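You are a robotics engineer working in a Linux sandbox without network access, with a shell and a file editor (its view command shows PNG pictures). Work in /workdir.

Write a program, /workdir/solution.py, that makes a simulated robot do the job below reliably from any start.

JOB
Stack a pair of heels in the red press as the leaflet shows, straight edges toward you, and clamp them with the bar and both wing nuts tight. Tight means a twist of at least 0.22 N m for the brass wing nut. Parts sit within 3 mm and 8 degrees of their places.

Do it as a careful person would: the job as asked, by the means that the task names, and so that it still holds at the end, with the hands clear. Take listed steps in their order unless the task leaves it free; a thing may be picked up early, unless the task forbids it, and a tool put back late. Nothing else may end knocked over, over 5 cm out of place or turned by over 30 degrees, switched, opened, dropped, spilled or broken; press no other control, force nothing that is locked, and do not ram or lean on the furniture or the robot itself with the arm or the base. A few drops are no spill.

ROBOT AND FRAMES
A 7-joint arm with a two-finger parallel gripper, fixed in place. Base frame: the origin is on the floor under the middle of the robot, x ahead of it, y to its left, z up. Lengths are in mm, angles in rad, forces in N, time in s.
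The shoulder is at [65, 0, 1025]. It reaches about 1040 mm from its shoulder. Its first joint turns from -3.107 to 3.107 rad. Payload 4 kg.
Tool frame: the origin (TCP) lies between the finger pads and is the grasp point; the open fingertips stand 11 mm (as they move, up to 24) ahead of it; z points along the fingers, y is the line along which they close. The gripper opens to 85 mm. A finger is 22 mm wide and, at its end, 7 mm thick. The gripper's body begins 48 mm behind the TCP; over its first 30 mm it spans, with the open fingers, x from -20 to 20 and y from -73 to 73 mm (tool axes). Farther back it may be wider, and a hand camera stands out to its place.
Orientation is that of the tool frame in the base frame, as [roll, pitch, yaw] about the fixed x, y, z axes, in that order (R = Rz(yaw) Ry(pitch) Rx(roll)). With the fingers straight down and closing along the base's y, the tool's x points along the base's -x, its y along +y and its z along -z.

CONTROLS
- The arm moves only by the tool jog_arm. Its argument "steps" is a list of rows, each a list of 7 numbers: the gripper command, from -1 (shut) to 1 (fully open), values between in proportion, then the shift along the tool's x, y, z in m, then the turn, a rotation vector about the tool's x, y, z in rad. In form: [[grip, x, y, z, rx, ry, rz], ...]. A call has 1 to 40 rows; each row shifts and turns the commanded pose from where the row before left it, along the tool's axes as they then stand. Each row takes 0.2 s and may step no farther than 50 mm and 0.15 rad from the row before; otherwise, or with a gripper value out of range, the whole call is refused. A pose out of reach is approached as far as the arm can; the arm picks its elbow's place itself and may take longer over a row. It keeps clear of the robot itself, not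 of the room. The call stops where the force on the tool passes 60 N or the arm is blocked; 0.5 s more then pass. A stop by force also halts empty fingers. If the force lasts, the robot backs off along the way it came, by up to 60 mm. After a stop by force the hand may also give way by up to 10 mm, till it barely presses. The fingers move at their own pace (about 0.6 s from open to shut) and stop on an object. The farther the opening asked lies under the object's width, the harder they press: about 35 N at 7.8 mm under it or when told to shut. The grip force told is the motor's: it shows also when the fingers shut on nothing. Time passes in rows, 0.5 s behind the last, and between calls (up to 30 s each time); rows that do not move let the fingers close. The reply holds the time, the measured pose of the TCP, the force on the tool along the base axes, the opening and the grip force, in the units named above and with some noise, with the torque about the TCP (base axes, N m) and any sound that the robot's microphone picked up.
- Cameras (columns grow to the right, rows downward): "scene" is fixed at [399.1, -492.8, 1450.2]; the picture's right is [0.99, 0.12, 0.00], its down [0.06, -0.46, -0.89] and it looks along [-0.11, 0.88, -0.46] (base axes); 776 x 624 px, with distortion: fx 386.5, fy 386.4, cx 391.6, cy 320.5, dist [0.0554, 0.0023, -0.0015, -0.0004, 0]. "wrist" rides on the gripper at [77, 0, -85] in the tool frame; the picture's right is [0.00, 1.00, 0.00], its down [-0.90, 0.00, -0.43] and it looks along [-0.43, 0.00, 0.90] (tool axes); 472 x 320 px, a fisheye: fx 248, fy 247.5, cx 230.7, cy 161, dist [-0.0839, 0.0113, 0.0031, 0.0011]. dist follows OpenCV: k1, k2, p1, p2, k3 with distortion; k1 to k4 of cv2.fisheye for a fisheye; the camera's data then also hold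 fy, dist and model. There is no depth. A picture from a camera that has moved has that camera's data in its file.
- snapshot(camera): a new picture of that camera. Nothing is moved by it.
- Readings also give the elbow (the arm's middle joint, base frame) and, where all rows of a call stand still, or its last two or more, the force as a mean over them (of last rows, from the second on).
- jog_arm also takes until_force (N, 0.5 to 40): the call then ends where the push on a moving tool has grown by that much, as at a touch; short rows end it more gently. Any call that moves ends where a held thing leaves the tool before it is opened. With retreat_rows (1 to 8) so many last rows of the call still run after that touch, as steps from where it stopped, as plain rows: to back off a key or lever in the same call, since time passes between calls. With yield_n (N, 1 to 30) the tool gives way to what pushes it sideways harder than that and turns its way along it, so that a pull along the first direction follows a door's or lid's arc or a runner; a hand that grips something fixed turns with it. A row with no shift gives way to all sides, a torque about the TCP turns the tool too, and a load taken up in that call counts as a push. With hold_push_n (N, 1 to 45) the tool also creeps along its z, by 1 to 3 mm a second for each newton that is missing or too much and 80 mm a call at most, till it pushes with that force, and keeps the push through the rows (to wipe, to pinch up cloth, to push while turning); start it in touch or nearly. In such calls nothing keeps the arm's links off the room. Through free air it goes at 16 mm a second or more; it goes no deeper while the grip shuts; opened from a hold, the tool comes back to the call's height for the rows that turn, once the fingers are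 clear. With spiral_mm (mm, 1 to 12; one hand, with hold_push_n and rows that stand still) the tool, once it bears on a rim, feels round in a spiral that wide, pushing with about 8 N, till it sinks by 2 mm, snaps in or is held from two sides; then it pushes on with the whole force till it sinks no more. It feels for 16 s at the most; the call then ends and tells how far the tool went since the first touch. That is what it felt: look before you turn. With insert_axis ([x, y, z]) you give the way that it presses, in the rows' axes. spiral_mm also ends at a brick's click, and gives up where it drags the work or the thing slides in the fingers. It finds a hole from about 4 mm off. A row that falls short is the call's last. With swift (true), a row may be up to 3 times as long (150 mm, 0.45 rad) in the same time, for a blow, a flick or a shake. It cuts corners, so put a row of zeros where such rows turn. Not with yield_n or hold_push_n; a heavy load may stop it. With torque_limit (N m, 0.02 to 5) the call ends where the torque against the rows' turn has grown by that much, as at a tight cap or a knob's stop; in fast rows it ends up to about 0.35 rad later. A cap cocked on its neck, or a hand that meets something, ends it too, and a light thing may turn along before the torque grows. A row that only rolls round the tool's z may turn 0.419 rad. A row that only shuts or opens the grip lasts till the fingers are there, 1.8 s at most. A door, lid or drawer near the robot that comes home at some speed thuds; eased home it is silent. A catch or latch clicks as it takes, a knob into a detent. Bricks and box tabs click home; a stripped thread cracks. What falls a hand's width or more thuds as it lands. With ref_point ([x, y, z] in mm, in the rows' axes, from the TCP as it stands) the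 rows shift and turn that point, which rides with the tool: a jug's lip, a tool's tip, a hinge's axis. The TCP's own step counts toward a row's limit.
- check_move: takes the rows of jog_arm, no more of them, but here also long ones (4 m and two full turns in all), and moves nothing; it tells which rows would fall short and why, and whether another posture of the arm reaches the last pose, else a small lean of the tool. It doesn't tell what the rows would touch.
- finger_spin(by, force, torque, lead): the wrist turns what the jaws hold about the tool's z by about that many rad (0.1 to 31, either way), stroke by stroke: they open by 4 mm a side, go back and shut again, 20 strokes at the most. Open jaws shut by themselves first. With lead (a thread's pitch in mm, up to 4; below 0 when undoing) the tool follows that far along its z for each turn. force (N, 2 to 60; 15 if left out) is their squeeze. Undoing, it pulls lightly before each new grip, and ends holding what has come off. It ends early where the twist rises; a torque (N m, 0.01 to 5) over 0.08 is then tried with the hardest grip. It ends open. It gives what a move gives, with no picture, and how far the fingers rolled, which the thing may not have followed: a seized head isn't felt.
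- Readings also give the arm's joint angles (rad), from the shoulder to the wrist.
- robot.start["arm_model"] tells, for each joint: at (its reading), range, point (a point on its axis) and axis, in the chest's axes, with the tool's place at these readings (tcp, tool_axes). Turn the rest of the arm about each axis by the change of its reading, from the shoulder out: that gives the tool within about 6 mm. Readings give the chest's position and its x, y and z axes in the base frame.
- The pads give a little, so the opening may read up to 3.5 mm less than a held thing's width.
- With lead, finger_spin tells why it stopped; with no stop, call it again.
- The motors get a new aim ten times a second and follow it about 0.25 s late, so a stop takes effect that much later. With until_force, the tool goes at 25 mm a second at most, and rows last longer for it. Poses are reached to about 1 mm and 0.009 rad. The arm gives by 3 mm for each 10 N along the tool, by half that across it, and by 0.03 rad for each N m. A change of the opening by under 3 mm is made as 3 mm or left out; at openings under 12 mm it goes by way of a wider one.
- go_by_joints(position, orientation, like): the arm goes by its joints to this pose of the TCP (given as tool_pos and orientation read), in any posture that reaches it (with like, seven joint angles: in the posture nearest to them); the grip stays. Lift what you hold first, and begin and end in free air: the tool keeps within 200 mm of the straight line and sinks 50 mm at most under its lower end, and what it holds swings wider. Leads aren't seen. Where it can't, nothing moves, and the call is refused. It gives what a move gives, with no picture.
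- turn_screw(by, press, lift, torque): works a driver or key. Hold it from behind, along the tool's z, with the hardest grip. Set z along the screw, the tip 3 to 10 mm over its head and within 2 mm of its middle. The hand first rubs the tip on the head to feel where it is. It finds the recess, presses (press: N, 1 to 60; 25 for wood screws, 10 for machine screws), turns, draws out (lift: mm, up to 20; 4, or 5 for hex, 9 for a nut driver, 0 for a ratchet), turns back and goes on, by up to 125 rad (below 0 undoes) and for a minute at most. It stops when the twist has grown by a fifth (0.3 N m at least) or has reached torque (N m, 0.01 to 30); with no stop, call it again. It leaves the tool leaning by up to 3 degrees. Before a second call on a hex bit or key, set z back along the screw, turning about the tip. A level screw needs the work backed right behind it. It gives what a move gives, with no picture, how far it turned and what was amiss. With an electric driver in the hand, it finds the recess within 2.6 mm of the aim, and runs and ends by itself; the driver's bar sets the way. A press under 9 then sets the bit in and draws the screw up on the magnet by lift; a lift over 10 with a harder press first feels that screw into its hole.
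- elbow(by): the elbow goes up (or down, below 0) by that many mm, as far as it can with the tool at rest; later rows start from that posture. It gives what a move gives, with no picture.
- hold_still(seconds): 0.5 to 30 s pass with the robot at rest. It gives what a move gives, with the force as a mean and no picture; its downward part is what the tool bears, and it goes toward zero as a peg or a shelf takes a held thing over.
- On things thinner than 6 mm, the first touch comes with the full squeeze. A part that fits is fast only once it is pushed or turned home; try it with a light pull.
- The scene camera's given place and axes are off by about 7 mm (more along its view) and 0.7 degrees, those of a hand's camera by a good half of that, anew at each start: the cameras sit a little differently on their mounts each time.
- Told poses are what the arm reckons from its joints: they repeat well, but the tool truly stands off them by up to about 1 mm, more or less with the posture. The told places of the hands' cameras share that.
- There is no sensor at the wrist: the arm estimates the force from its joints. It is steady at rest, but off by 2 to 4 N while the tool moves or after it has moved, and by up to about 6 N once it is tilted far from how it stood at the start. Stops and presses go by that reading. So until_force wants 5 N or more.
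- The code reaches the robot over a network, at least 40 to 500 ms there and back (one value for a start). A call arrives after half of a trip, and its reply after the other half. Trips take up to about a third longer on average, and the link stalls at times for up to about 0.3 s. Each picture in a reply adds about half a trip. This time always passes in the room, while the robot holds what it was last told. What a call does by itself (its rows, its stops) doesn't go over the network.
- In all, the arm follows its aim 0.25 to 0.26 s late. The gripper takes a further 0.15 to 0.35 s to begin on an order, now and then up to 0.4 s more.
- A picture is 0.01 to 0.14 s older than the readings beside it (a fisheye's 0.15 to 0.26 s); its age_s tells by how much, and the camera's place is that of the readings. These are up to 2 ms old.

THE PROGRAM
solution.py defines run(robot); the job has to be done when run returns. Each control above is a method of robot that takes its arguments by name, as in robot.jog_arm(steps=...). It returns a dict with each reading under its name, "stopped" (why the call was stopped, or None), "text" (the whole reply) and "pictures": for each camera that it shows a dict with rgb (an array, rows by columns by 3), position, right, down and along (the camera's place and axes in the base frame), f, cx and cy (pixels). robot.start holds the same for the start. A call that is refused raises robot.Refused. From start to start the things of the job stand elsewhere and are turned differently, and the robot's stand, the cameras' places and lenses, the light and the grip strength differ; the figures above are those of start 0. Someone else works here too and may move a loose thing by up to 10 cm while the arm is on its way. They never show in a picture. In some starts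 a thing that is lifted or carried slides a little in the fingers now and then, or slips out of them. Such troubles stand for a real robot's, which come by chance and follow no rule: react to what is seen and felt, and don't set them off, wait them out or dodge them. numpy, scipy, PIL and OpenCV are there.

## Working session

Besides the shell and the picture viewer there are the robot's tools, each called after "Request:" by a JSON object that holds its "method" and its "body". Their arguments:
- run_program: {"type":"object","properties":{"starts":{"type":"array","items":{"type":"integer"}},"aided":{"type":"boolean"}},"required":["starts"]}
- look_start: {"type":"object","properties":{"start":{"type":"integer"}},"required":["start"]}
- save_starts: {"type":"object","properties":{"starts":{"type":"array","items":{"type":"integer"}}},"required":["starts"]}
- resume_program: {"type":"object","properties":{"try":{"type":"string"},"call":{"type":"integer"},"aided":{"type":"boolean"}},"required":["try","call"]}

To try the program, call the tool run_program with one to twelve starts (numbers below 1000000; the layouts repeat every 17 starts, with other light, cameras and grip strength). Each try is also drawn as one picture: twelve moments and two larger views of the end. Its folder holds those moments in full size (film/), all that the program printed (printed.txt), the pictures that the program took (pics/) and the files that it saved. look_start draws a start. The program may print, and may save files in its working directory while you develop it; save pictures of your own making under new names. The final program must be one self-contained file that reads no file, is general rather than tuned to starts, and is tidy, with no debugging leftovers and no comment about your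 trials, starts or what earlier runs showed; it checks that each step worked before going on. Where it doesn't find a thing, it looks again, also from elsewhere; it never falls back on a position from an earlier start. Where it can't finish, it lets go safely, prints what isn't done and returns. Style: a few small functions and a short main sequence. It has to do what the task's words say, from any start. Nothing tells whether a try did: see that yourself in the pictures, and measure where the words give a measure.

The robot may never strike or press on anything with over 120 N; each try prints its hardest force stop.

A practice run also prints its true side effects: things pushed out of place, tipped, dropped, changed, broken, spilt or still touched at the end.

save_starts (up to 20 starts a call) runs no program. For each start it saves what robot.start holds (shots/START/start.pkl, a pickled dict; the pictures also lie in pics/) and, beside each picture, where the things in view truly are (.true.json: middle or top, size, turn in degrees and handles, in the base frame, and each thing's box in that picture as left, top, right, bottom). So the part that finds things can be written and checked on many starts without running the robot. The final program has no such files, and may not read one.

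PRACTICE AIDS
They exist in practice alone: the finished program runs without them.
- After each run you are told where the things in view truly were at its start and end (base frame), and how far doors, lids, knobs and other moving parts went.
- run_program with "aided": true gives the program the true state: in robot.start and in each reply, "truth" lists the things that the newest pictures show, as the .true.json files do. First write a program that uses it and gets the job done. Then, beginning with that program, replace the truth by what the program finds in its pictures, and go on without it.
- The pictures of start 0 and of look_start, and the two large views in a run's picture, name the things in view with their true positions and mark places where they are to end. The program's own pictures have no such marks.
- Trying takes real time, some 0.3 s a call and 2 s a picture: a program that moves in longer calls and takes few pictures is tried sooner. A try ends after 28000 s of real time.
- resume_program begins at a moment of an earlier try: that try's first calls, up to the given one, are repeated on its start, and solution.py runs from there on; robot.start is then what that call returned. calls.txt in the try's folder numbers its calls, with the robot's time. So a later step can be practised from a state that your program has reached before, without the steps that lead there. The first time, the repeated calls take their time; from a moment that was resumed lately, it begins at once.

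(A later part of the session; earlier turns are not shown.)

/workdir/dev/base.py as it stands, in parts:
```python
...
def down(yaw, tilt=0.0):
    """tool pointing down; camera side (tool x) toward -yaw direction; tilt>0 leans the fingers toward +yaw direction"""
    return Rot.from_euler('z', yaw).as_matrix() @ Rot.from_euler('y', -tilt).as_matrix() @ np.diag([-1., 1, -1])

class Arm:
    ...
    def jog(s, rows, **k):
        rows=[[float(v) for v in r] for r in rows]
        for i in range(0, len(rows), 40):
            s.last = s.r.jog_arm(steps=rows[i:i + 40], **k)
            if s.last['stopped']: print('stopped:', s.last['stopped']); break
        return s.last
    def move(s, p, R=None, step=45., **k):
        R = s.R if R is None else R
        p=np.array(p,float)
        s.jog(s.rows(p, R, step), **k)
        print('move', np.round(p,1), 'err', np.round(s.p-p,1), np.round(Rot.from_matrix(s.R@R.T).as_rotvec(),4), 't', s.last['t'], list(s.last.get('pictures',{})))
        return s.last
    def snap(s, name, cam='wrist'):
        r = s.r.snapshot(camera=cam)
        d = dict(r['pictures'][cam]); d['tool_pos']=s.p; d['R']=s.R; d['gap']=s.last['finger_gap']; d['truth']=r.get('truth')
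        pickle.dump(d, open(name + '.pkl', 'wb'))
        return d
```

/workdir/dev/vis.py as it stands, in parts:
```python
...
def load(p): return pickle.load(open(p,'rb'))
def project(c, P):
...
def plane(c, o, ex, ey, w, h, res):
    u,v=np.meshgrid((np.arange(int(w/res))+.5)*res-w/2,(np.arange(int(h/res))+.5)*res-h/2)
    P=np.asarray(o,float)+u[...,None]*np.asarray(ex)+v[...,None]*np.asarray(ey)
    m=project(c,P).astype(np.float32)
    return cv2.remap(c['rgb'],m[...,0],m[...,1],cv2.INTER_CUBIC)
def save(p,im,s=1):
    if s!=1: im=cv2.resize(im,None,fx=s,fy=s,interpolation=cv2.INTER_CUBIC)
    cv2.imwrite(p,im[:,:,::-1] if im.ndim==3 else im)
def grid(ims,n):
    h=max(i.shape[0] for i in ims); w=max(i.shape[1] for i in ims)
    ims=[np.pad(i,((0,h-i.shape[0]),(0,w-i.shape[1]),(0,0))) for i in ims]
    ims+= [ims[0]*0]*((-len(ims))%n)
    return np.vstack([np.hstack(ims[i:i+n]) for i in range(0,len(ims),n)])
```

View /tmp/a.png

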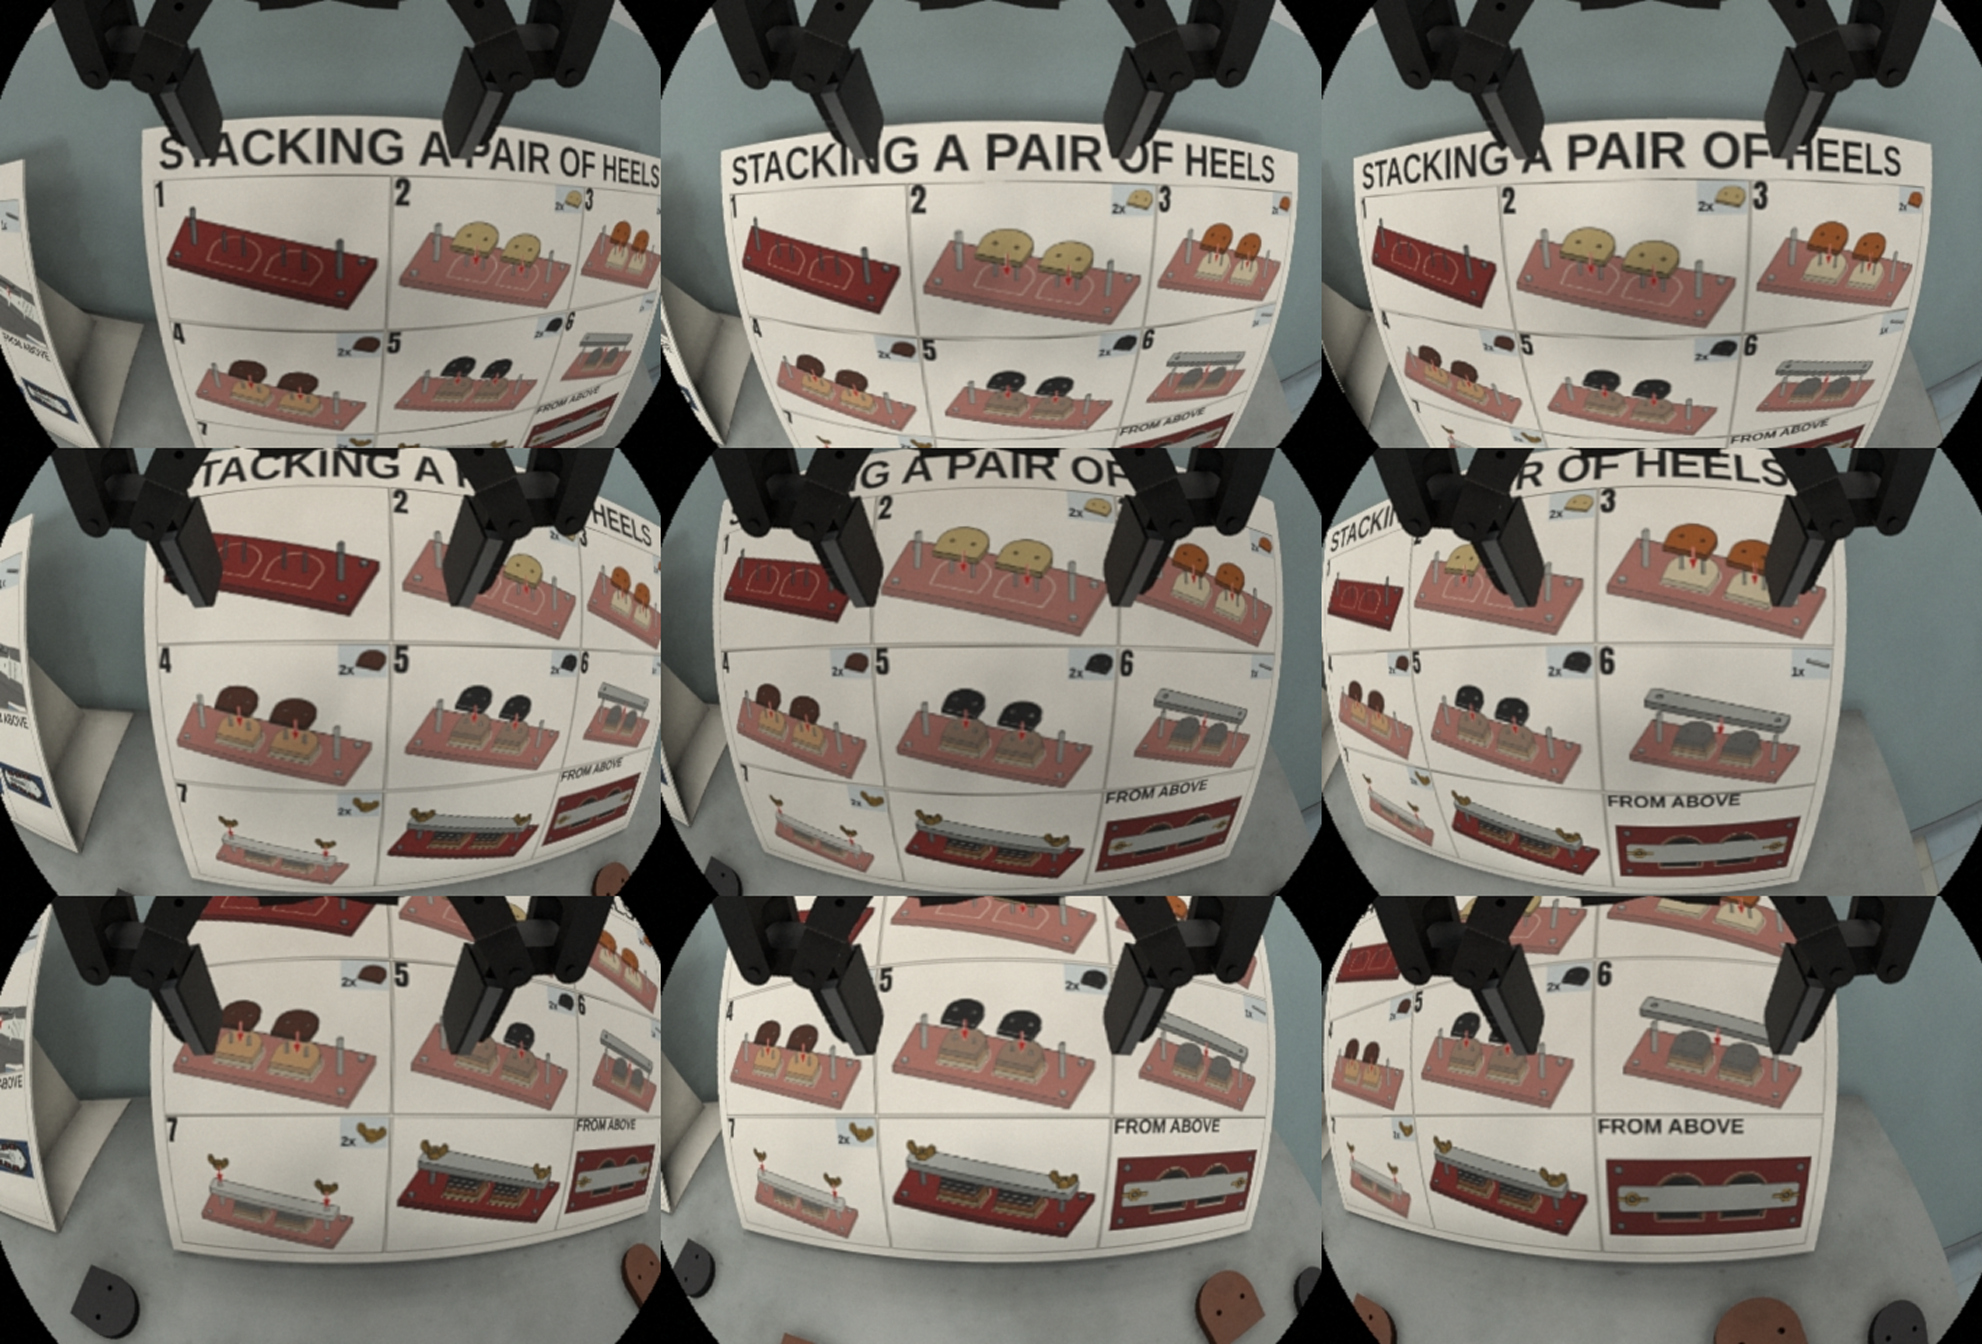

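View /tmp/b.png

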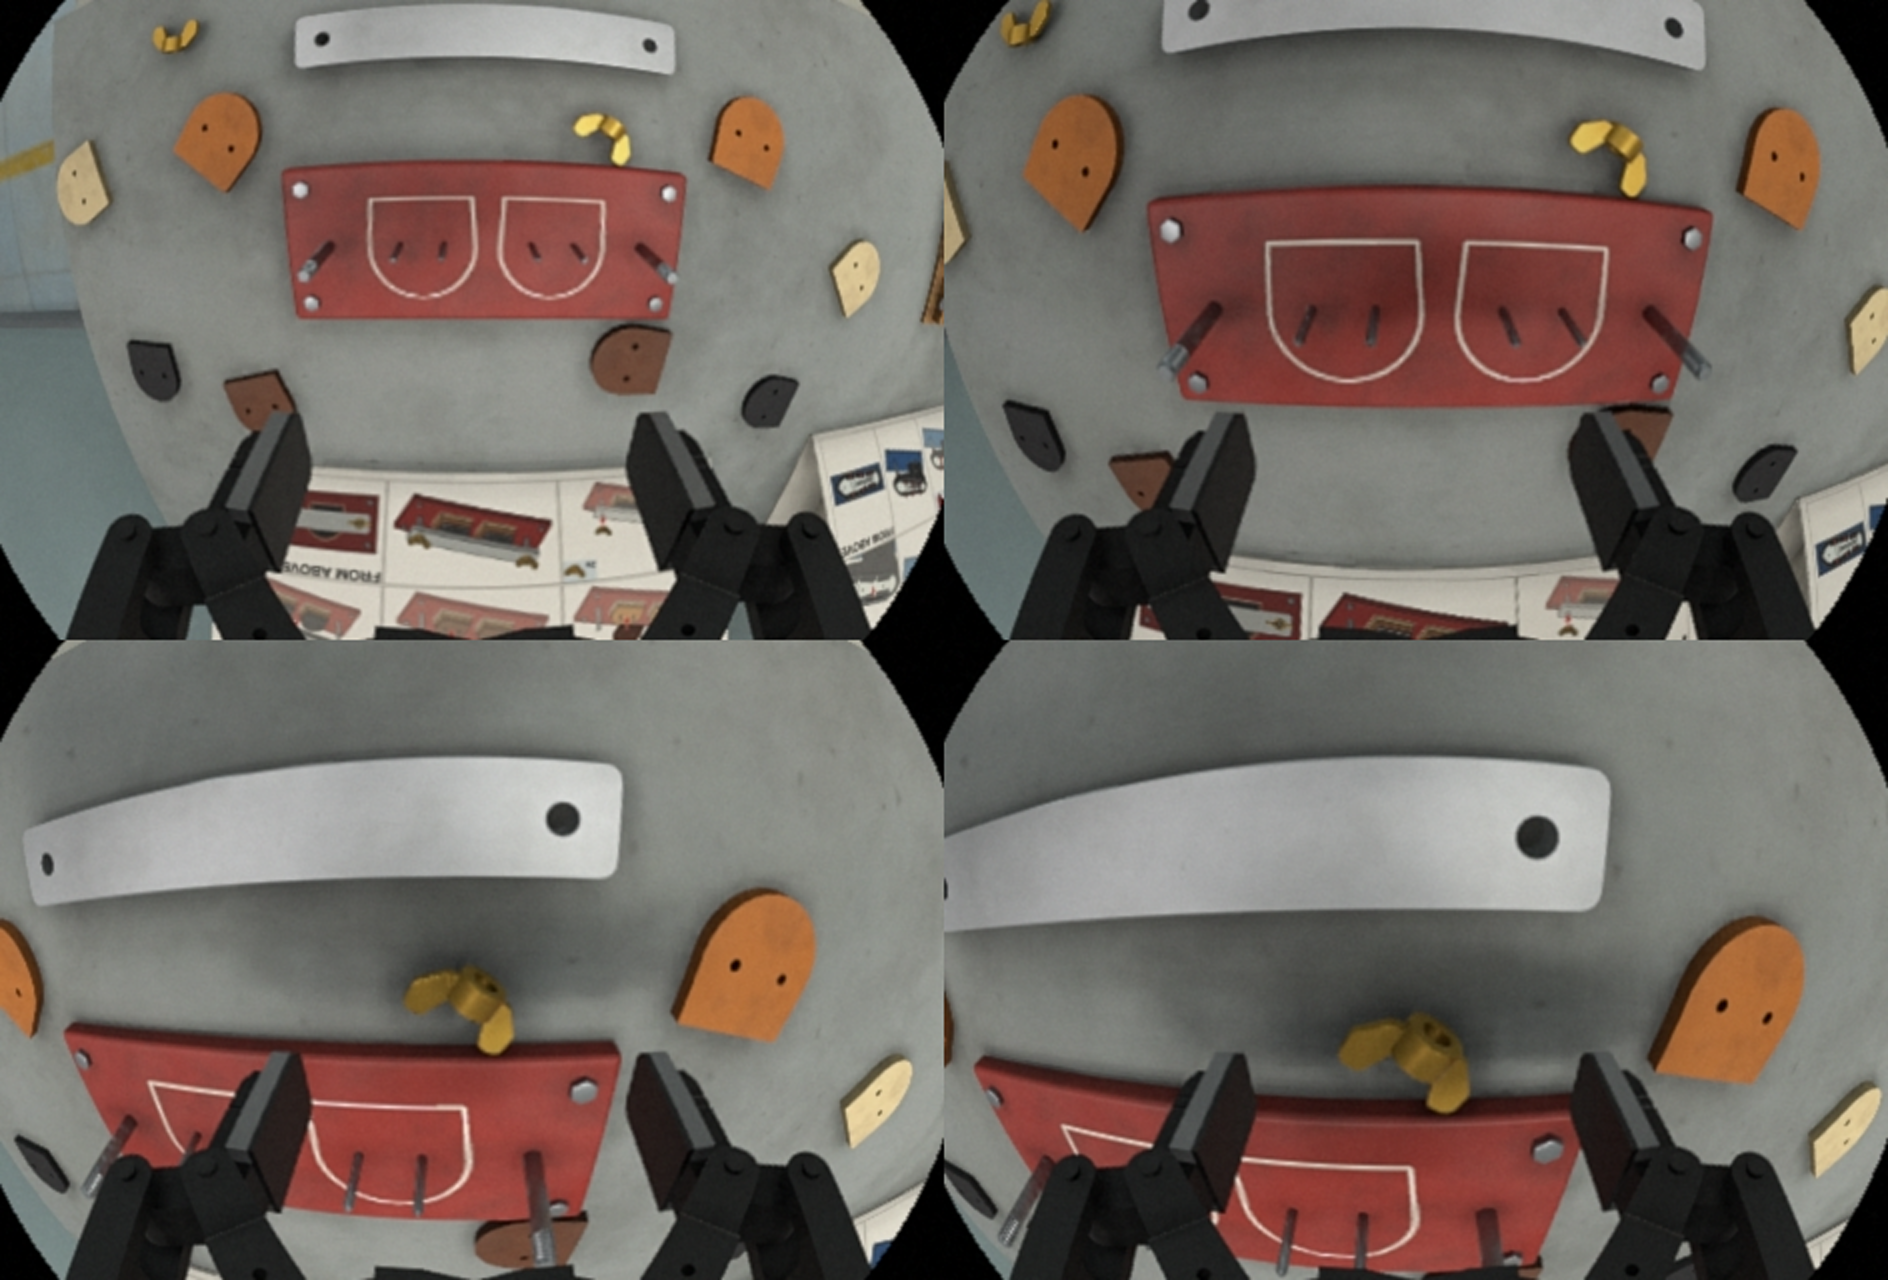

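View /workdir/runs/003_start14/film.png

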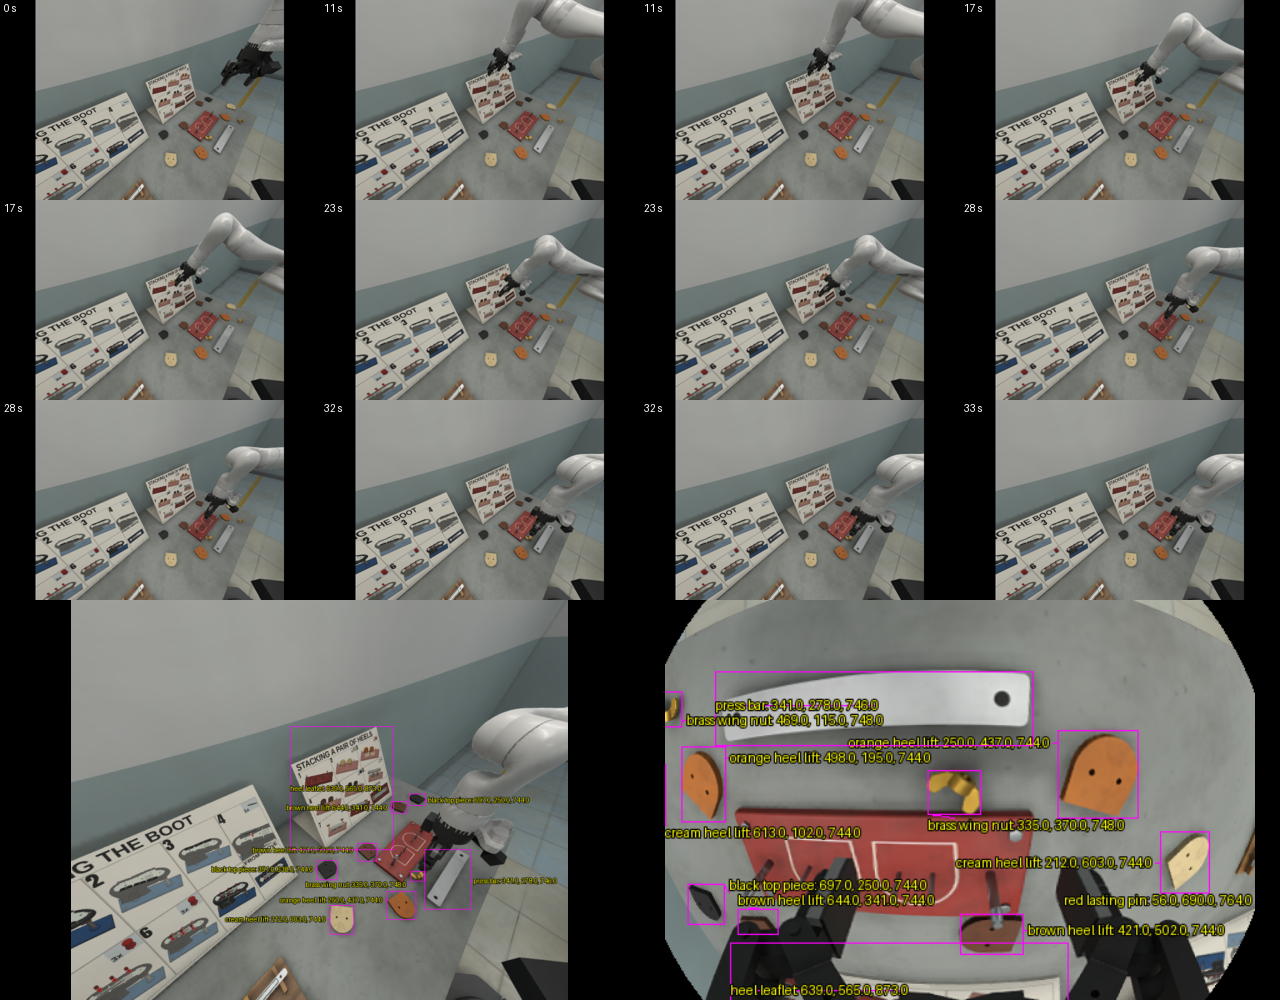

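```bash
cd /workdir; cat > dev/e2.py <<'E'

def run(robot):
    a = Arm(robot)
    yaw = np.radians(45)
    Z=np.array([0,0,1.])
    def cam_at(c, R): return c - R @ np.array([77, 0, -85.])
    def look(P, d, y, tilt=0, q=0):
        R=down(y,np.radians(tilt)); al=R@np.array([-0.43,0,0.903])
        p=cam_at(np.array(P)-al*d,R)
        return p,R
    P=np.array([435,390,752.])
    a.move([435,390,930],down(yaw))
    for i in range(3):
        r=a.jog([[1,0,0,0,0,0,0]]); print('zero',r['tool_pos'],r['orientation'])
    for i in range(6):
        r=a.jog([[1,0.0002,0,0,0,0,0]]); print('x.2',r['tool_pos'],r['orientation'])
    for i in range(4):
        r=a.jog([[1,0,0.001,0,0,0,0]]); print('y1',r['tool_pos'],r['orientation'])
    for i in range(4):
        r=a.jog([[1,0,0,0,0,0,0.003]]); print('rz',r['tool_pos'],r['orientation'])
    for i in range(4):
        a.move([435,390,900],down(yaw))
    k=0
    for y,t,d in [(45,0,220),(45,-25,200),(0,0,200),(-45,0,200),(-45,-25,200),(-90,0,200),(-135,0,200),(-135,-25,220),(-180,0,200),(-225,0,200),(-225,-25,200),(-180,0,260),(-90,0,260),(0,0,260)]:
        p,R=look(P,d,np.radians(y),t)
        a.move(p,R); print(a.last['joint angles'])
        a.snap(f'v{k}'); k+=1
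    f = np.array([np.cos(yaw), np.sin(yaw), 0]); l = np.array([-f[1], f[0], 0])
    k=0
    for s in (-97,-38,38,97):
        p,R=look(P+l*s+Z*35,170,np.radians(35),35)
        a.move(p,R); print(a.last['joint angles'], a.last['elbow'])
        a.snap(f's{k}'); k+=1
    a.move([400,300,930],down(0))
    k=0
    N=np.array([469,115,748.])
    for y,t,d in [(0,0,135),(0,-25,150),(-51,0,135),(-100,0,135),(-141,0,135),(-231,0,135),(-141,0,200),(0,0,200),(0,25,160)]:
        p,R=look(N,d,np.radians(y),t)
        p=p+Z*max(0,775-p[2])
        a.move(p,R); print(a.last['joint angles'])
        a.snap(f'n{k}'); k+=1
    a.move([400,200,850],down(0))
    for k,g in enumerate([0.6,0.4,0,-0.5,-0.8,-1]):
        a.grip=g; r=a.jog([[g,0,0,0,0,0,0]]); print(g,r['finger_gap'],r['finger_force'],r['t']); a.snap(f'g{k}')
E
cat dev/base.py dev/e2.py > solution.py; grep -ho '"brass wing nut"[^}]*' shots/*/pics/000_scene.true.json | grep -o '"size.*top_z[^]]*' | sed 's/"yaw": [-0-9.]*//' | sort | uniq -c; cat shots/*/pics/*.true.json | grep -o '"name": "[^"]*", "centre": [^]]*], "size": [^]]*' | sed 's/"centre[^]]*]//' | sort | uniq -c;  grep -o '"name": "[a-z ]*leaflet[^}]*' shots/*/pics/*.true.json
```

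```text
      2 "size": [38.0, 17.0, 21.0], , "tilt": 90, "foot_top_z": [734.0, 762.0
     32 "size": [38.0, 17.0, 21.0], , "tilt": 90, "foot_top_z": [740.0, 757.0
     68 "name": "black top piece", , "size": [51.0, 54.0, 8.0
     68 "name": "brass wing nut", , "size": [38.0, 17.0, 21.0
     68 "name": "brown heel lift", , "size": [54.0, 56.0, 8.0
     68 "name": "cream heel lift", , "size": [60.0, 59.0, 8.0
      6 "name": "heel leaflet", , "size": [420.0, 193.0, 265.0
     68 "name": "orange heel lift", , "size": [57.0, 57.0, 8.0
     34 "name": "press bar", , "size": [226.0, 34.0, 12.0
     54 "name": "red lasting pin", , "size": [12.0, 12.0, 32.0
shots/13/pics/000_scene.true.json:"name": "heel leaflet", "centre": [791.0, 63.0, 873.0], "size": [420.0, 193.0, 265.0], "yaw": -92.0, "tilt": 0, "foot_top_z": [740.0, 1005.0], "box": [493, 223, 671, 393]
shots/13/pics/000_wrist.true.json:"name": "heel leaflet", "centre": [791.0, 63.0, 873.0], "size": [420.0, 193.0, 265.0], "yaw": -92.0, "tilt": 0, "foot_top_z": [740.0, 1005.0], "box": [251, 190, 472, 376]
shots/14/pics/000_scene.true.json:"name": "heel leaflet", "centre": [639.0, 565.0, 873.0], "size": [420.0, 193.0, 265.0], "yaw": -45.0, "tilt": 0, "foot_top_z": [740.0, 1005.0], "box": [342, 197, 503, 389]
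shots/14/pics/000_wrist.true.json:"name": "heel leaflet", "centre": [639.0, 565.0, 873.0], "size": [420.0, 193.0, 265.0], "yaw": -45.0, "tilt": 0, "foot_top_z": [740.0, 1005.0], "box": [237, 96, 484, 341]
shots/16/pics/000_scene.true.json:"name": "heel leaflet", "centre": [552.0, 618.0, 873.0], "size": [420.0, 193.0, 265.0], "yaw": -45.0, "tilt": 0, "foot_top_z": [740.0, 1005.0], "box": [271, 210, 379, 306]
shots/16/pics/000_wrist.true.json:"name": "heel leaflet", "centre": [552.0, 618.0, 873.0], "size": [420.0, 193.0, 265.0], "yaw": -45.0, "tilt": 0, "foot_top_z": [740.0, 1005.0], "box": [239, 153, 490, 377]
```

Request:
{"method": "run_program", "body": {"starts": [14], "aided": true}}

```text
start 14: the program ran to its end; ended at 89 s after 90 calls; force stops 0; side effects: none; picture: runs/004_start14/film.png
truly, at the start (base frame, mm): cream heel lift middle [212.0, 603.0, 744.0], turned 86.0 degrees; cream heel lift middle [613.0, 102.0, 744.0], turned -116.0 degrees; orange heel lift middle [498.0, 195.0, 744.0], turned 94.0 degrees; orange heel lift middle [250.0, 437.0, 744.0], turned 121.0 degrees; brown heel lift middle [421.0, 502.0, 744.0], turned -140.0 degrees; brown heel lift middle [644.0, 341.0, 744.0], turned -31.0 degrees; black top piece middle [697.0, 250.0, 744.0], turned -49.0 degrees; black top piece middle [351.0, 638.0, 744.0], turned -143.0 degrees; press bar middle [341.0, 278.0, 746.0], turned -45.0 degrees; brass wing nut middle [335.0, 370.0, 748.0], turned 101.0 degrees; brass wing nut middle [469.0, 115.0, 748.0], turned -51.0 degrees; heel leaflet middle [639.0, 565.0, 873.0], turned -45.0 degrees
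truly, at the end (base frame, mm): cream heel lift middle [212.0, 603.0, 744.0], turned 86.0 degrees; cream heel lift middle [613.0, 102.0, 744.0], turned -116.0 degrees; orange heel lift middle [498.0, 195.0, 744.0], turned 94.0 degrees; orange heel lift middle [250.0, 437.0, 744.0], turned 121.0 degrees; brown heel lift middle [421.0, 502.0, 744.0], turned -140.0 degrees; brown heel lift middle [644.0, 341.0, 744.0], turned -31.0 degrees; black top piece middle [697.0, 250.0, 744.0], turned -49.0 degrees; black top piece middle [351.0, 638.0, 744.0], turned -143.0 degrees; press bar middle [341.0, 278.0, 746.0], turned -45.0 degrees; brass wing nut middle [335.0, 370.0, 748.0], turned 101.0 degrees; brass wing nut middle [469.0, 115.0, 748.0], turned -51.0 degrees; heel leaflet middle [639.0, 565.0, 873.0], turned -45.0 degrees
63, 1.091, 1.15, 1.386, -0.555, 1.169, -1.368]
move [469.8 390.  901.8] err [ 0.1  0.7 -0.5] [-0.0004  0.005   0.009 ] t 41.7 []
[1.145, 0.817, 0.775, 1.281, -0.567, 1.267, -0.354]
move [435.  424.8 901.8] err [ 0.3 -0.3 -0.9] [-0.     -0.0036 -0.0038] t 44.9 []
[1.058, 0.744, 0.403, 1.279, -0.29, 1.175, 0.929]
move [400.2 390.  901.8] err [-0.7  0.4  1.1] [0.0016 0.     0.0004] t 48.0 []
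[0.855, 0.618, 0.007, 1.471, -0.007, 1.052, 2.297]
move [474.  300.7 845.4] err [-0.1 -1.1 -0.9] [-0.0039  0.0032  0.0038] t 50.4 []
[0.813, 0.532, 0.246, 2.218, 0.492, -0.234, 2.602] [210.8, 151.9, 1387.2]
move [432.3 342.4 845.4] err [0.3 1.  0.2] [-0.0012 -0.0034 -0.0053] t 51.6 []
[1.108, 0.541, 0.389, 2.234, 0.312, -0.215, 2.59] [163.0, 192.8, 1384.1]
move [378.6 396.2 845.4] err [ 0.  -0.3  0.9] [ 0.0015 -0.0016 -0.003 ] t 52.8 []
[1.415, 0.571, 0.517, 2.204, 0.159, -0.143, 2.536] [102.1, 226.9, 1377.1]
move [336.8 437.9 845.4] err [-0.9  0.2 -0.3] [ 0.0016 -0.0015 -0.0009] t 54.0 []
[1.632, 0.618, 0.604, 2.145, 0.07, -0.058, 2.47] [51.0, 245.9, 1366.0]
move [400. 300. 930.] err [ 1.6 -0.4 -0.6] [0.0056 0.009  0.0076] t 56.2 []
move [488.  115.  784.9] err [ 0.8 -0.6  1.9] [-0.0036 -0.      0.0016] t 58.0 []
[0.218, 0.677, -0.061, 1.85, 0.072, 0.618, 2.819]
move [501.6 115.  788.4] err [-0.7 -0.5 -0. ] [-0.0042 -0.0023 -0.0037] t 59.7 []
[0.08, 0.963, -0.227, 1.314, 0.086, 1.302, 2.847]
move [480.9 100.3 784.9] err [ 0.6 -0.1  0.5] [ 0.0079 -0.0034  0.0005] t 61.9 []
[0.246, 0.66, 0.03, 1.897, -0.045, 0.581, 2.066]
move [465.7  96.3 784.9] err [-0.6  0.1 -0.6] [-0.0022 -0.0012  0.0017] t 64.1 []
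[0.424, 0.649, 0.274, 1.957, -0.302, 0.572, 1.45]
move [454.3 103.1 784.9] err [ 0.4  0.6 -0.6] [-0.0059  0.0016 -0.0037] t 66.1 []
[0.595, 0.668, 0.485, 1.988, -0.518, 0.611, 0.911]
move [457.1 129.7 784.9] err [0.1 0.4 1. ] [0.0041 0.0013 0.0001] t 69.3 []
[0.894, 0.799, 0.89, 1.967, -0.876, 0.817, -0.387]
move [476.  120.7 843.6] err [ 0.  -0.1 -0.3] [-0.0012 -0.001   0.0083] t 72.5 []
[0.67, 0.593, 0.571, 1.864, -0.429, 0.808, 0.813]
move [460.  115.  843.6] err [-0.1 -0.5 -0.2] [-0.0016 -0.004  -0.0046] t 77.0 []
[0.209, 0.524, -0.096, 1.904, 0.079, 0.714, 2.784]
move [451.3 115.  805.4] err [-0.1  0.8  0. ] [0.0033 0.0053 0.0019] t 78.7 []
[0.731, 0.538, 0.428, 2.386, 0.353, -0.154, 2.381]
move [400. 200. 850.] err [0.  0.  0.5] [-0.0076 -0.003   0.0006] t 80.4 []
0.6 68.5 0.1 81.7
0.4 59.2 0.0 82.9
0 42.0 0.1 84.2
-0.5 21.2 0.1 85.6
-0.8 8.4 0.1 87.0
-1 0.0 28.6 88.5
```

```bash
cd /workdir/runs/004_start14; head -46 printed.txt; grep -l '734.0' ../../shots/*/pics/000_scene.true.json; cd /workdir/dev; python3 -c "
from vis import *
D='../runs/004_start14/'
ims=[load(D+f's{i}.pkl')['rgb'][::-1,::-1] for i in range(4)]
save('/tmp/a.png',grid(ims,2),2)
ims=[]
for i in range(9):
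    c=load(D+f'n{i}.pkl'); u,v=project(c,[469,115,748.]).astype(int); ims.append(c['rgb'][v-50:v+50,u-60:u+60])
save('/tmp/b.png',grid(ims,3),4)
"
```

```text
move [435. 390. 930.] err [-0.6  0.4 -0.9] [-0.004   0.0017 -0.0018] t 1.8 []
zero [434.4, 390.1, 929.6] [-3.14, -0.002, -2.36]
zero [434.2, 389.8, 929.8] [-3.14, -0.002, -2.361]
zero [434.2, 389.8, 929.7] [-3.14, -0.002, -2.36]
x.2 [434.4, 389.6, 929.8] [-3.14, -0.002, -2.361]
x.2 [434.3, 389.7, 929.9] [-3.14, 0.0, -2.36]
x.2 [434.2, 389.7, 929.7] [-3.14, -0.002, -2.361]
x.2 [434.2, 389.7, 929.8] [-3.14, -0.002, -2.361]
x.2 [434.2, 389.7, 929.7] [-3.14, -0.002, -2.361]
x.2 [434.5, 388.7, 929.8] [-3.14, -0.002, -2.361]
y1 [433.1, 389.9, 930.0] [-3.14, -0.002, -2.36]
y1 [432.1, 390.9, 929.8] [-3.14, -0.002, -2.36]
y1 [432.2, 390.8, 929.8] [-3.14, -0.002, -2.361]
y1 [431.0, 391.9, 929.7] [-3.14, -0.002, -2.36]
rz [431.2, 391.9, 930.0] [-3.14, -0.002, -2.361]
rz [431.2, 391.9, 929.9] [-3.14, -0.002, -2.361]
rz [431.2, 391.9, 929.9] [-3.14, -0.002, -2.361]
rz [431.2, 391.9, 929.9] [-3.14, -0.002, -2.37]
move [435. 390. 900.] err [ 0.  -0.2  0.1] [-0.0011 -0.0011  0.0052] t 16.6 []
move [435. 390. 900.] err [ 0.2 -0.3 -0.2] [ 0.0082 -0.0017 -0.0048] t 17.5 []
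move [435. 390. 900.] err [ 0.2  0.9 -0.2] [-0.0011 -0.0011 -0.0038] t 18.3 []
move [435. 390. 900.] err [ 0.3 -0.4 -0.5] [-0.0011 -0.0011  0.0052] t 19.1 []
move [422.6 377.6 865.7] err [-0.8  0.5  1.2] [-0.0003  0.0054  0.0032] t 19.9 []
[0.583, 0.717, -0.377, 1.477, 0.286, 1.007, 2.902]
move [457.8 412.8 842.4] err [-0.4 -0.8 -1. ] [-0.0008 -0.0013 -0.0041] t 21.7 []
[0.728, 1.229, -0.323, 0.522, 0.262, 1.852, 3.03]
move [426.  390.  847.6] err [0.8 0.3 0.8] [0.0016 0.     0.0016] t 24.0 []
[0.709, 0.737, -0.182, 1.459, 0.148, 0.958, 2.215]
move [428.6 396.4 847.6] err [-0.2 -0.1 -0.3] [ 0.0018  0.001  -0.0002] t 26.0 []
[0.82, 0.738, 0.003, 1.44, -0.005, 0.965, 1.541]
move [457.8 367.2 842.4] err [-0.3  0.3  0.8] [-0.0027 -0.0048  0.0011] t 27.6 []
[0.393, 0.838, -0.218, 1.379, -0.297, 1.059, 1.97]
move [435.  399.  847.6] err [ 0.7 -0.3 -0.4] [-0.     -0.0016 -0.0038] t 30.0 []
[0.946, 0.754, 0.234, 1.422, -0.19, 0.986, 0.897]
move [441.4 396.4 847.6] err [0.2 0.2 0.4] [-0.0003  0.0068  0.0016] t 32.0 []
[1.042, 0.784, 0.438, 1.407, -0.36, 1.037, 0.257]
move [412.3 367.3 862.4] err [ 0.1 -0.5 -0. ] [-0.0032 -0.0014 -0.0029] t 33.7 []
[1.061, 0.49, 0.337, 2.046, -0.663, 0.239, 0.602]
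move [444.  390.  847.6] err [-0.5  0.1 -0.1] [-0.0036  0.     -0.002 ] t 35.9 []
[1.21, 0.852, 0.777, 1.431, -0.625, 1.117, -0.33]
move [441.4 383.6 847.6] err [-0.2  0.3 -0.1] [ 0.0025 -0.0025  0.0014] t 37.9 []
[1.293, 0.901, 0.96, 1.468, -0.771, 1.173, -0.995]
move [412.2 412.8 842.4] err [ 0.6 -0.3  0.5] [ 0.0024 -0.0048 -0.0012] t 39.5 []
[1.63, 1.091, 1.15, 1.386, -0.555, 1.169, -1.368]
move [469.8 390.  901.8] err [ 0.1  0.7 -0.5] [-0.0004  0.005   0.009 ] t 41.7 []
[1.145, 0.817, 0.775, 1.281, -0.567, 1.267, -0.354]
../../shots/11/pics/000_scene.true.json
../../shots/2/pics/000_scene.true.json
```

View /tmp/a.png

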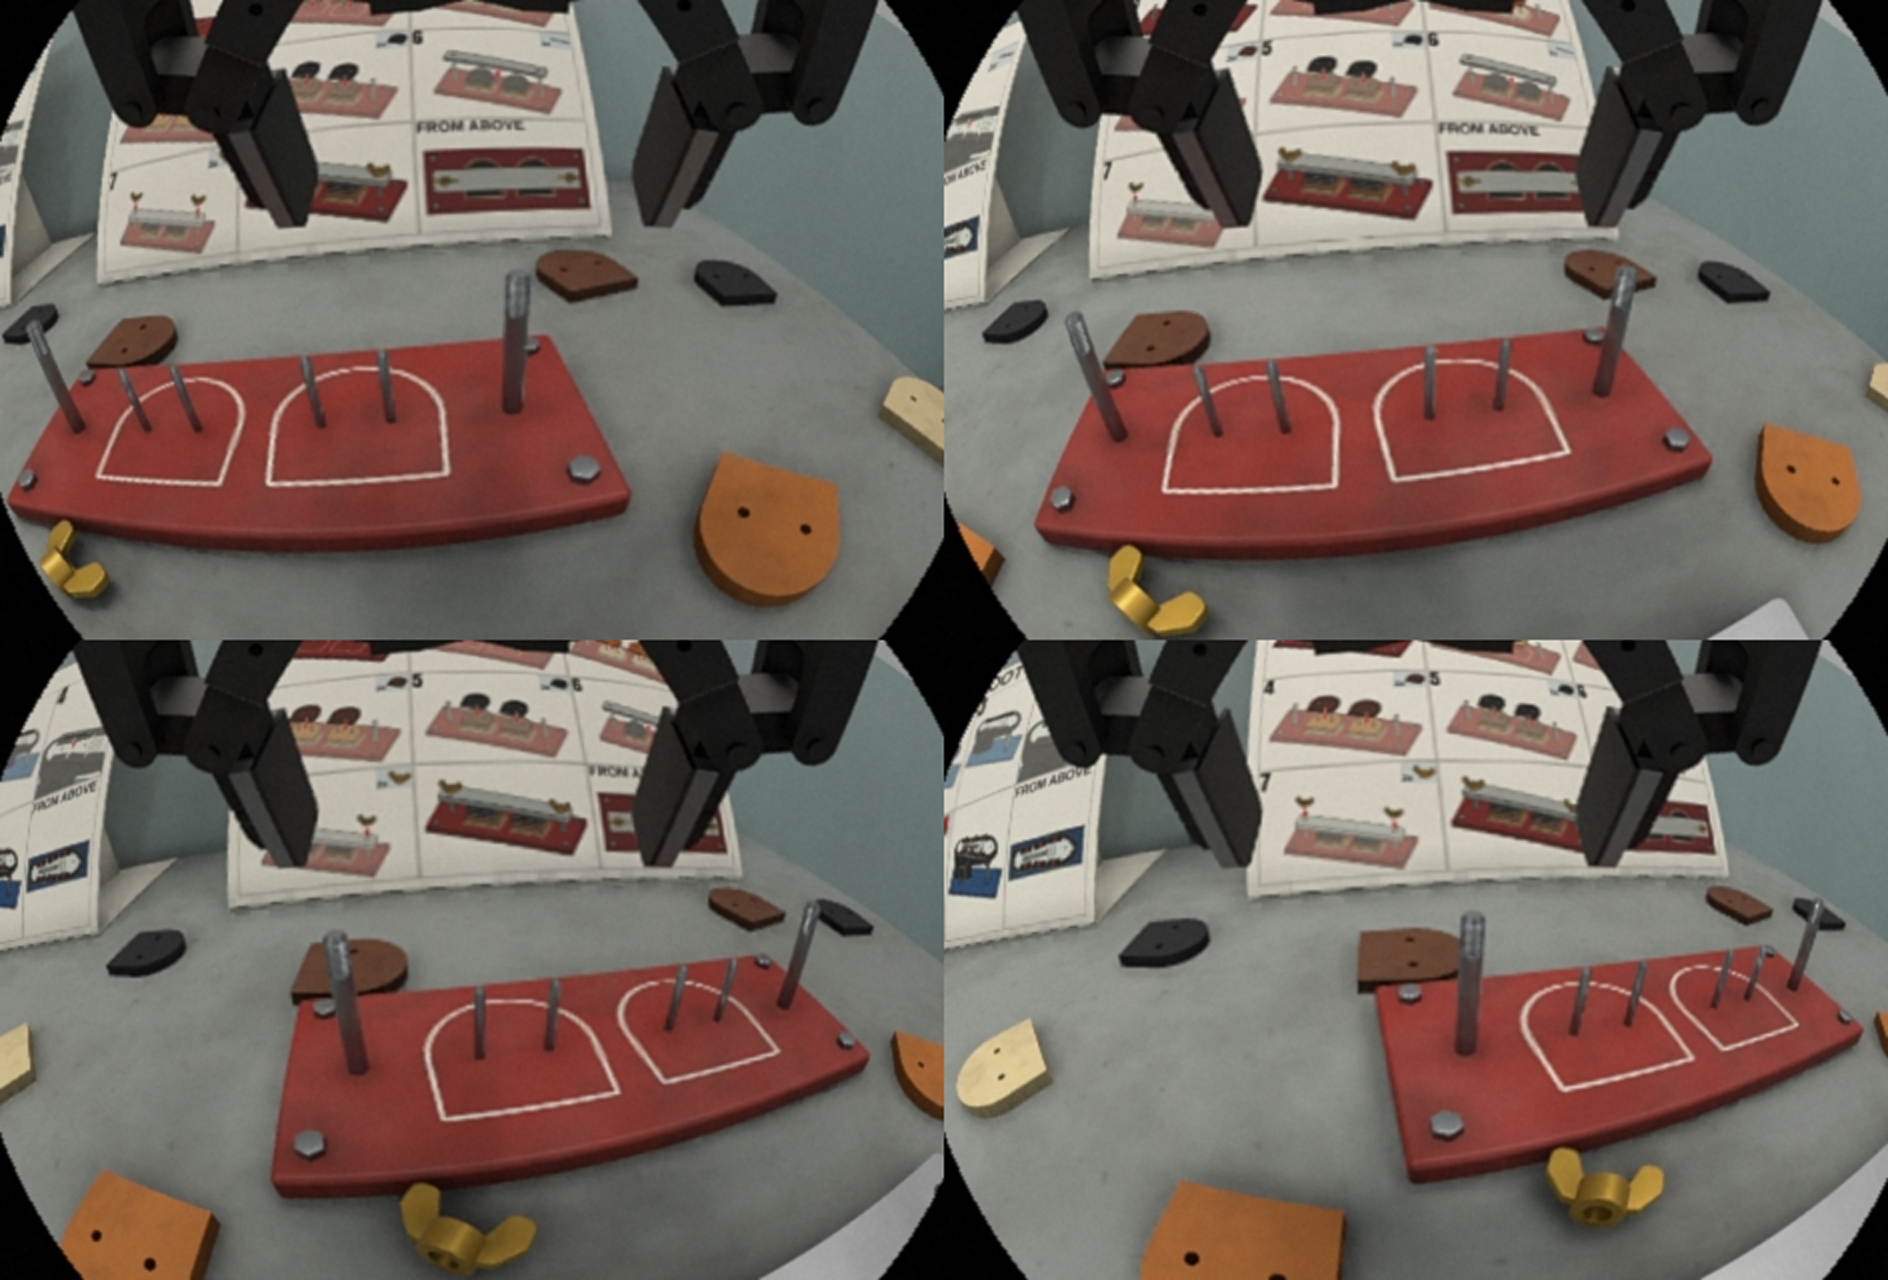

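View /tmp/b.png

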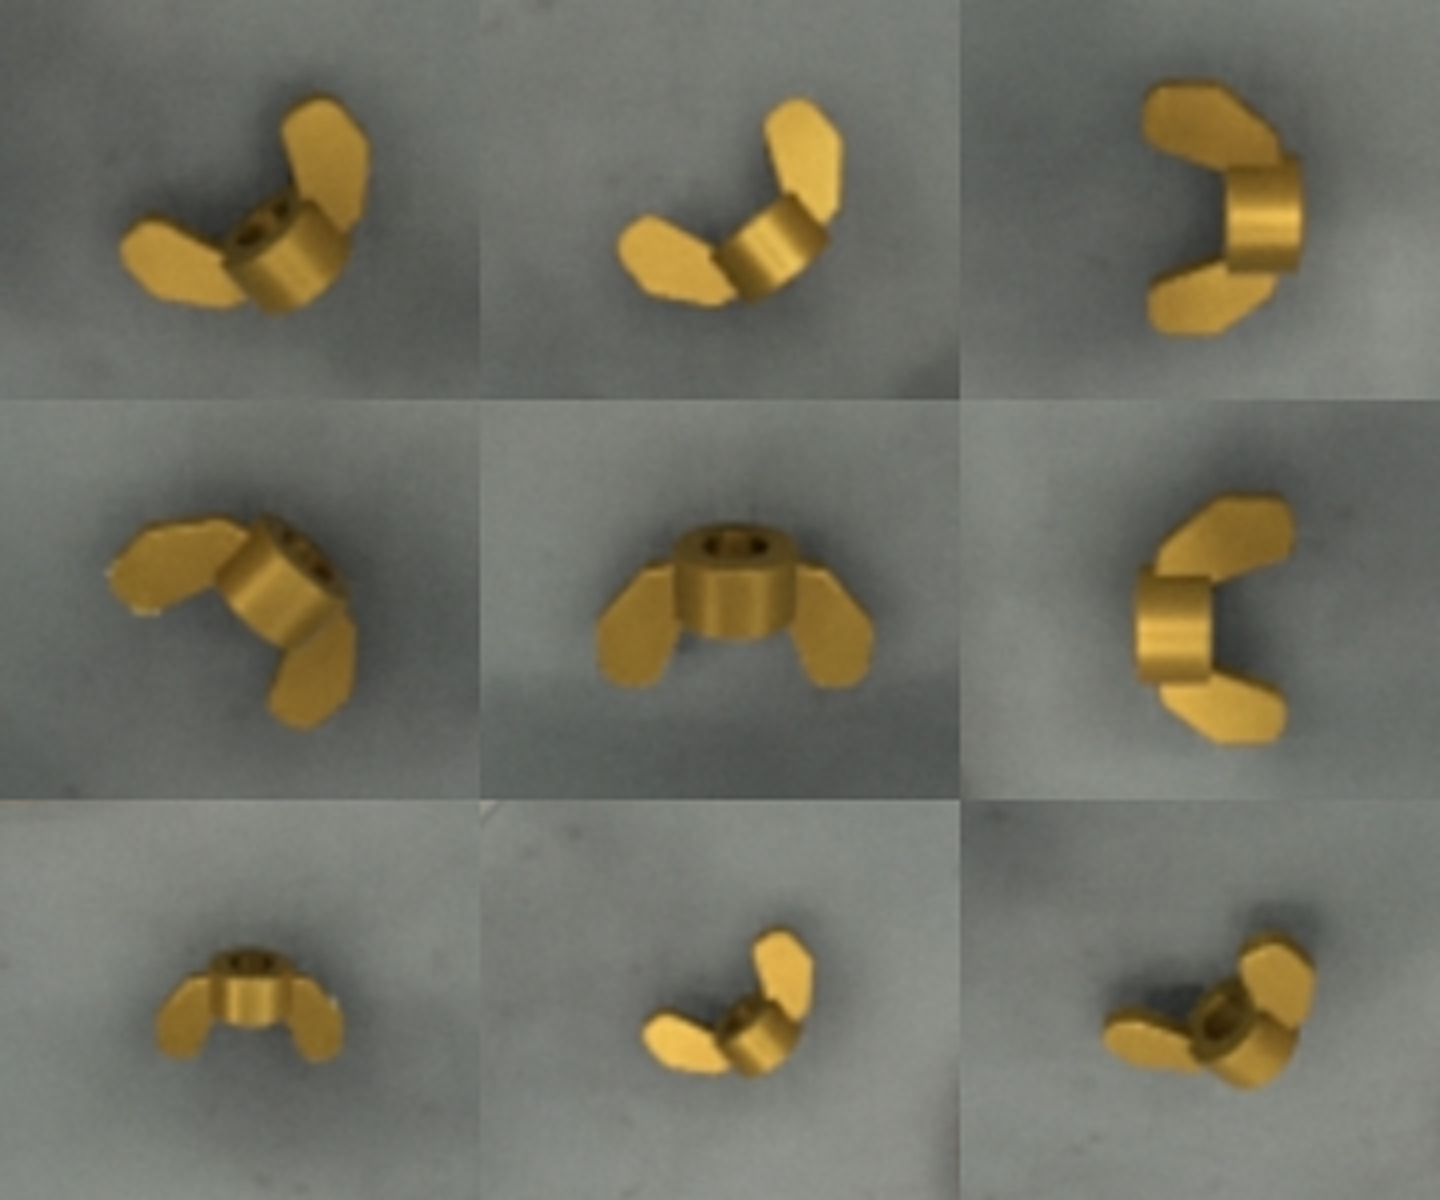

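```bash
cd /workdir/dev; python3 -c "
from vis import *
D='../runs/004_start14/'
f=np.array([1,1,0])/2**.5; l=np.array([-1,1,0])/2**.5
ims=[]
for i in [0,3,5,6,9,10]:
    c=load(D+f'v{i}.pkl'); ims.append(plane(c,[435,390,752.],-l,-f,260,130,0.3))
    print(c['R'].T@(c['position']-c['tool_pos']), c['R'].T@c['along'], c['R'].T@c['right'])
save('/tmp/a.png',grid(ims,2))
save('/tmp/b.png',grid([load(D+f'g{i}.pkl')['rgb'] for i in range(6)],3))
"
```

```text
[ 76.13940816   0.11965541 -83.99622734] [-4.29944024e-01  6.97997022e-04  9.02795785e-01] [ 1.20517599e-03  1.00000685e+00 -3.02541941e-04]
[ 77.38401452   0.60035883 -83.84505868] [-4.30171622e-01 -4.51700105e-04  9.02741354e-01] [0.0016073  0.99998952 0.00129586]
[ 77.70095862   0.23880595 -83.9997262 ] [-0.42939197  0.0014918   0.90310352] [ 7.96339294e-04  1.00000737e+00 -1.20733687e-03]
[ 77.29575876  -0.75345852 -83.38493856] [-0.43113826  0.00111253  0.90227137] [ 1.81376515e-03  1.00000372e+00 -3.01672883e-04]
[ 76.15641341  -0.97239843 -83.79704731] [-4.29564280e-01  7.34743054e-04  9.03103189e-01] [ 8.64589955e-04  9.99997639e-01 -3.92639914e-04]
[ 75.64500862  -1.01176799 -83.82582536] [-0.43112164  0.00118513  0.90233434] [ 9.67334627e-04  9.99997450e-01 -8.33053270e-04]
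```

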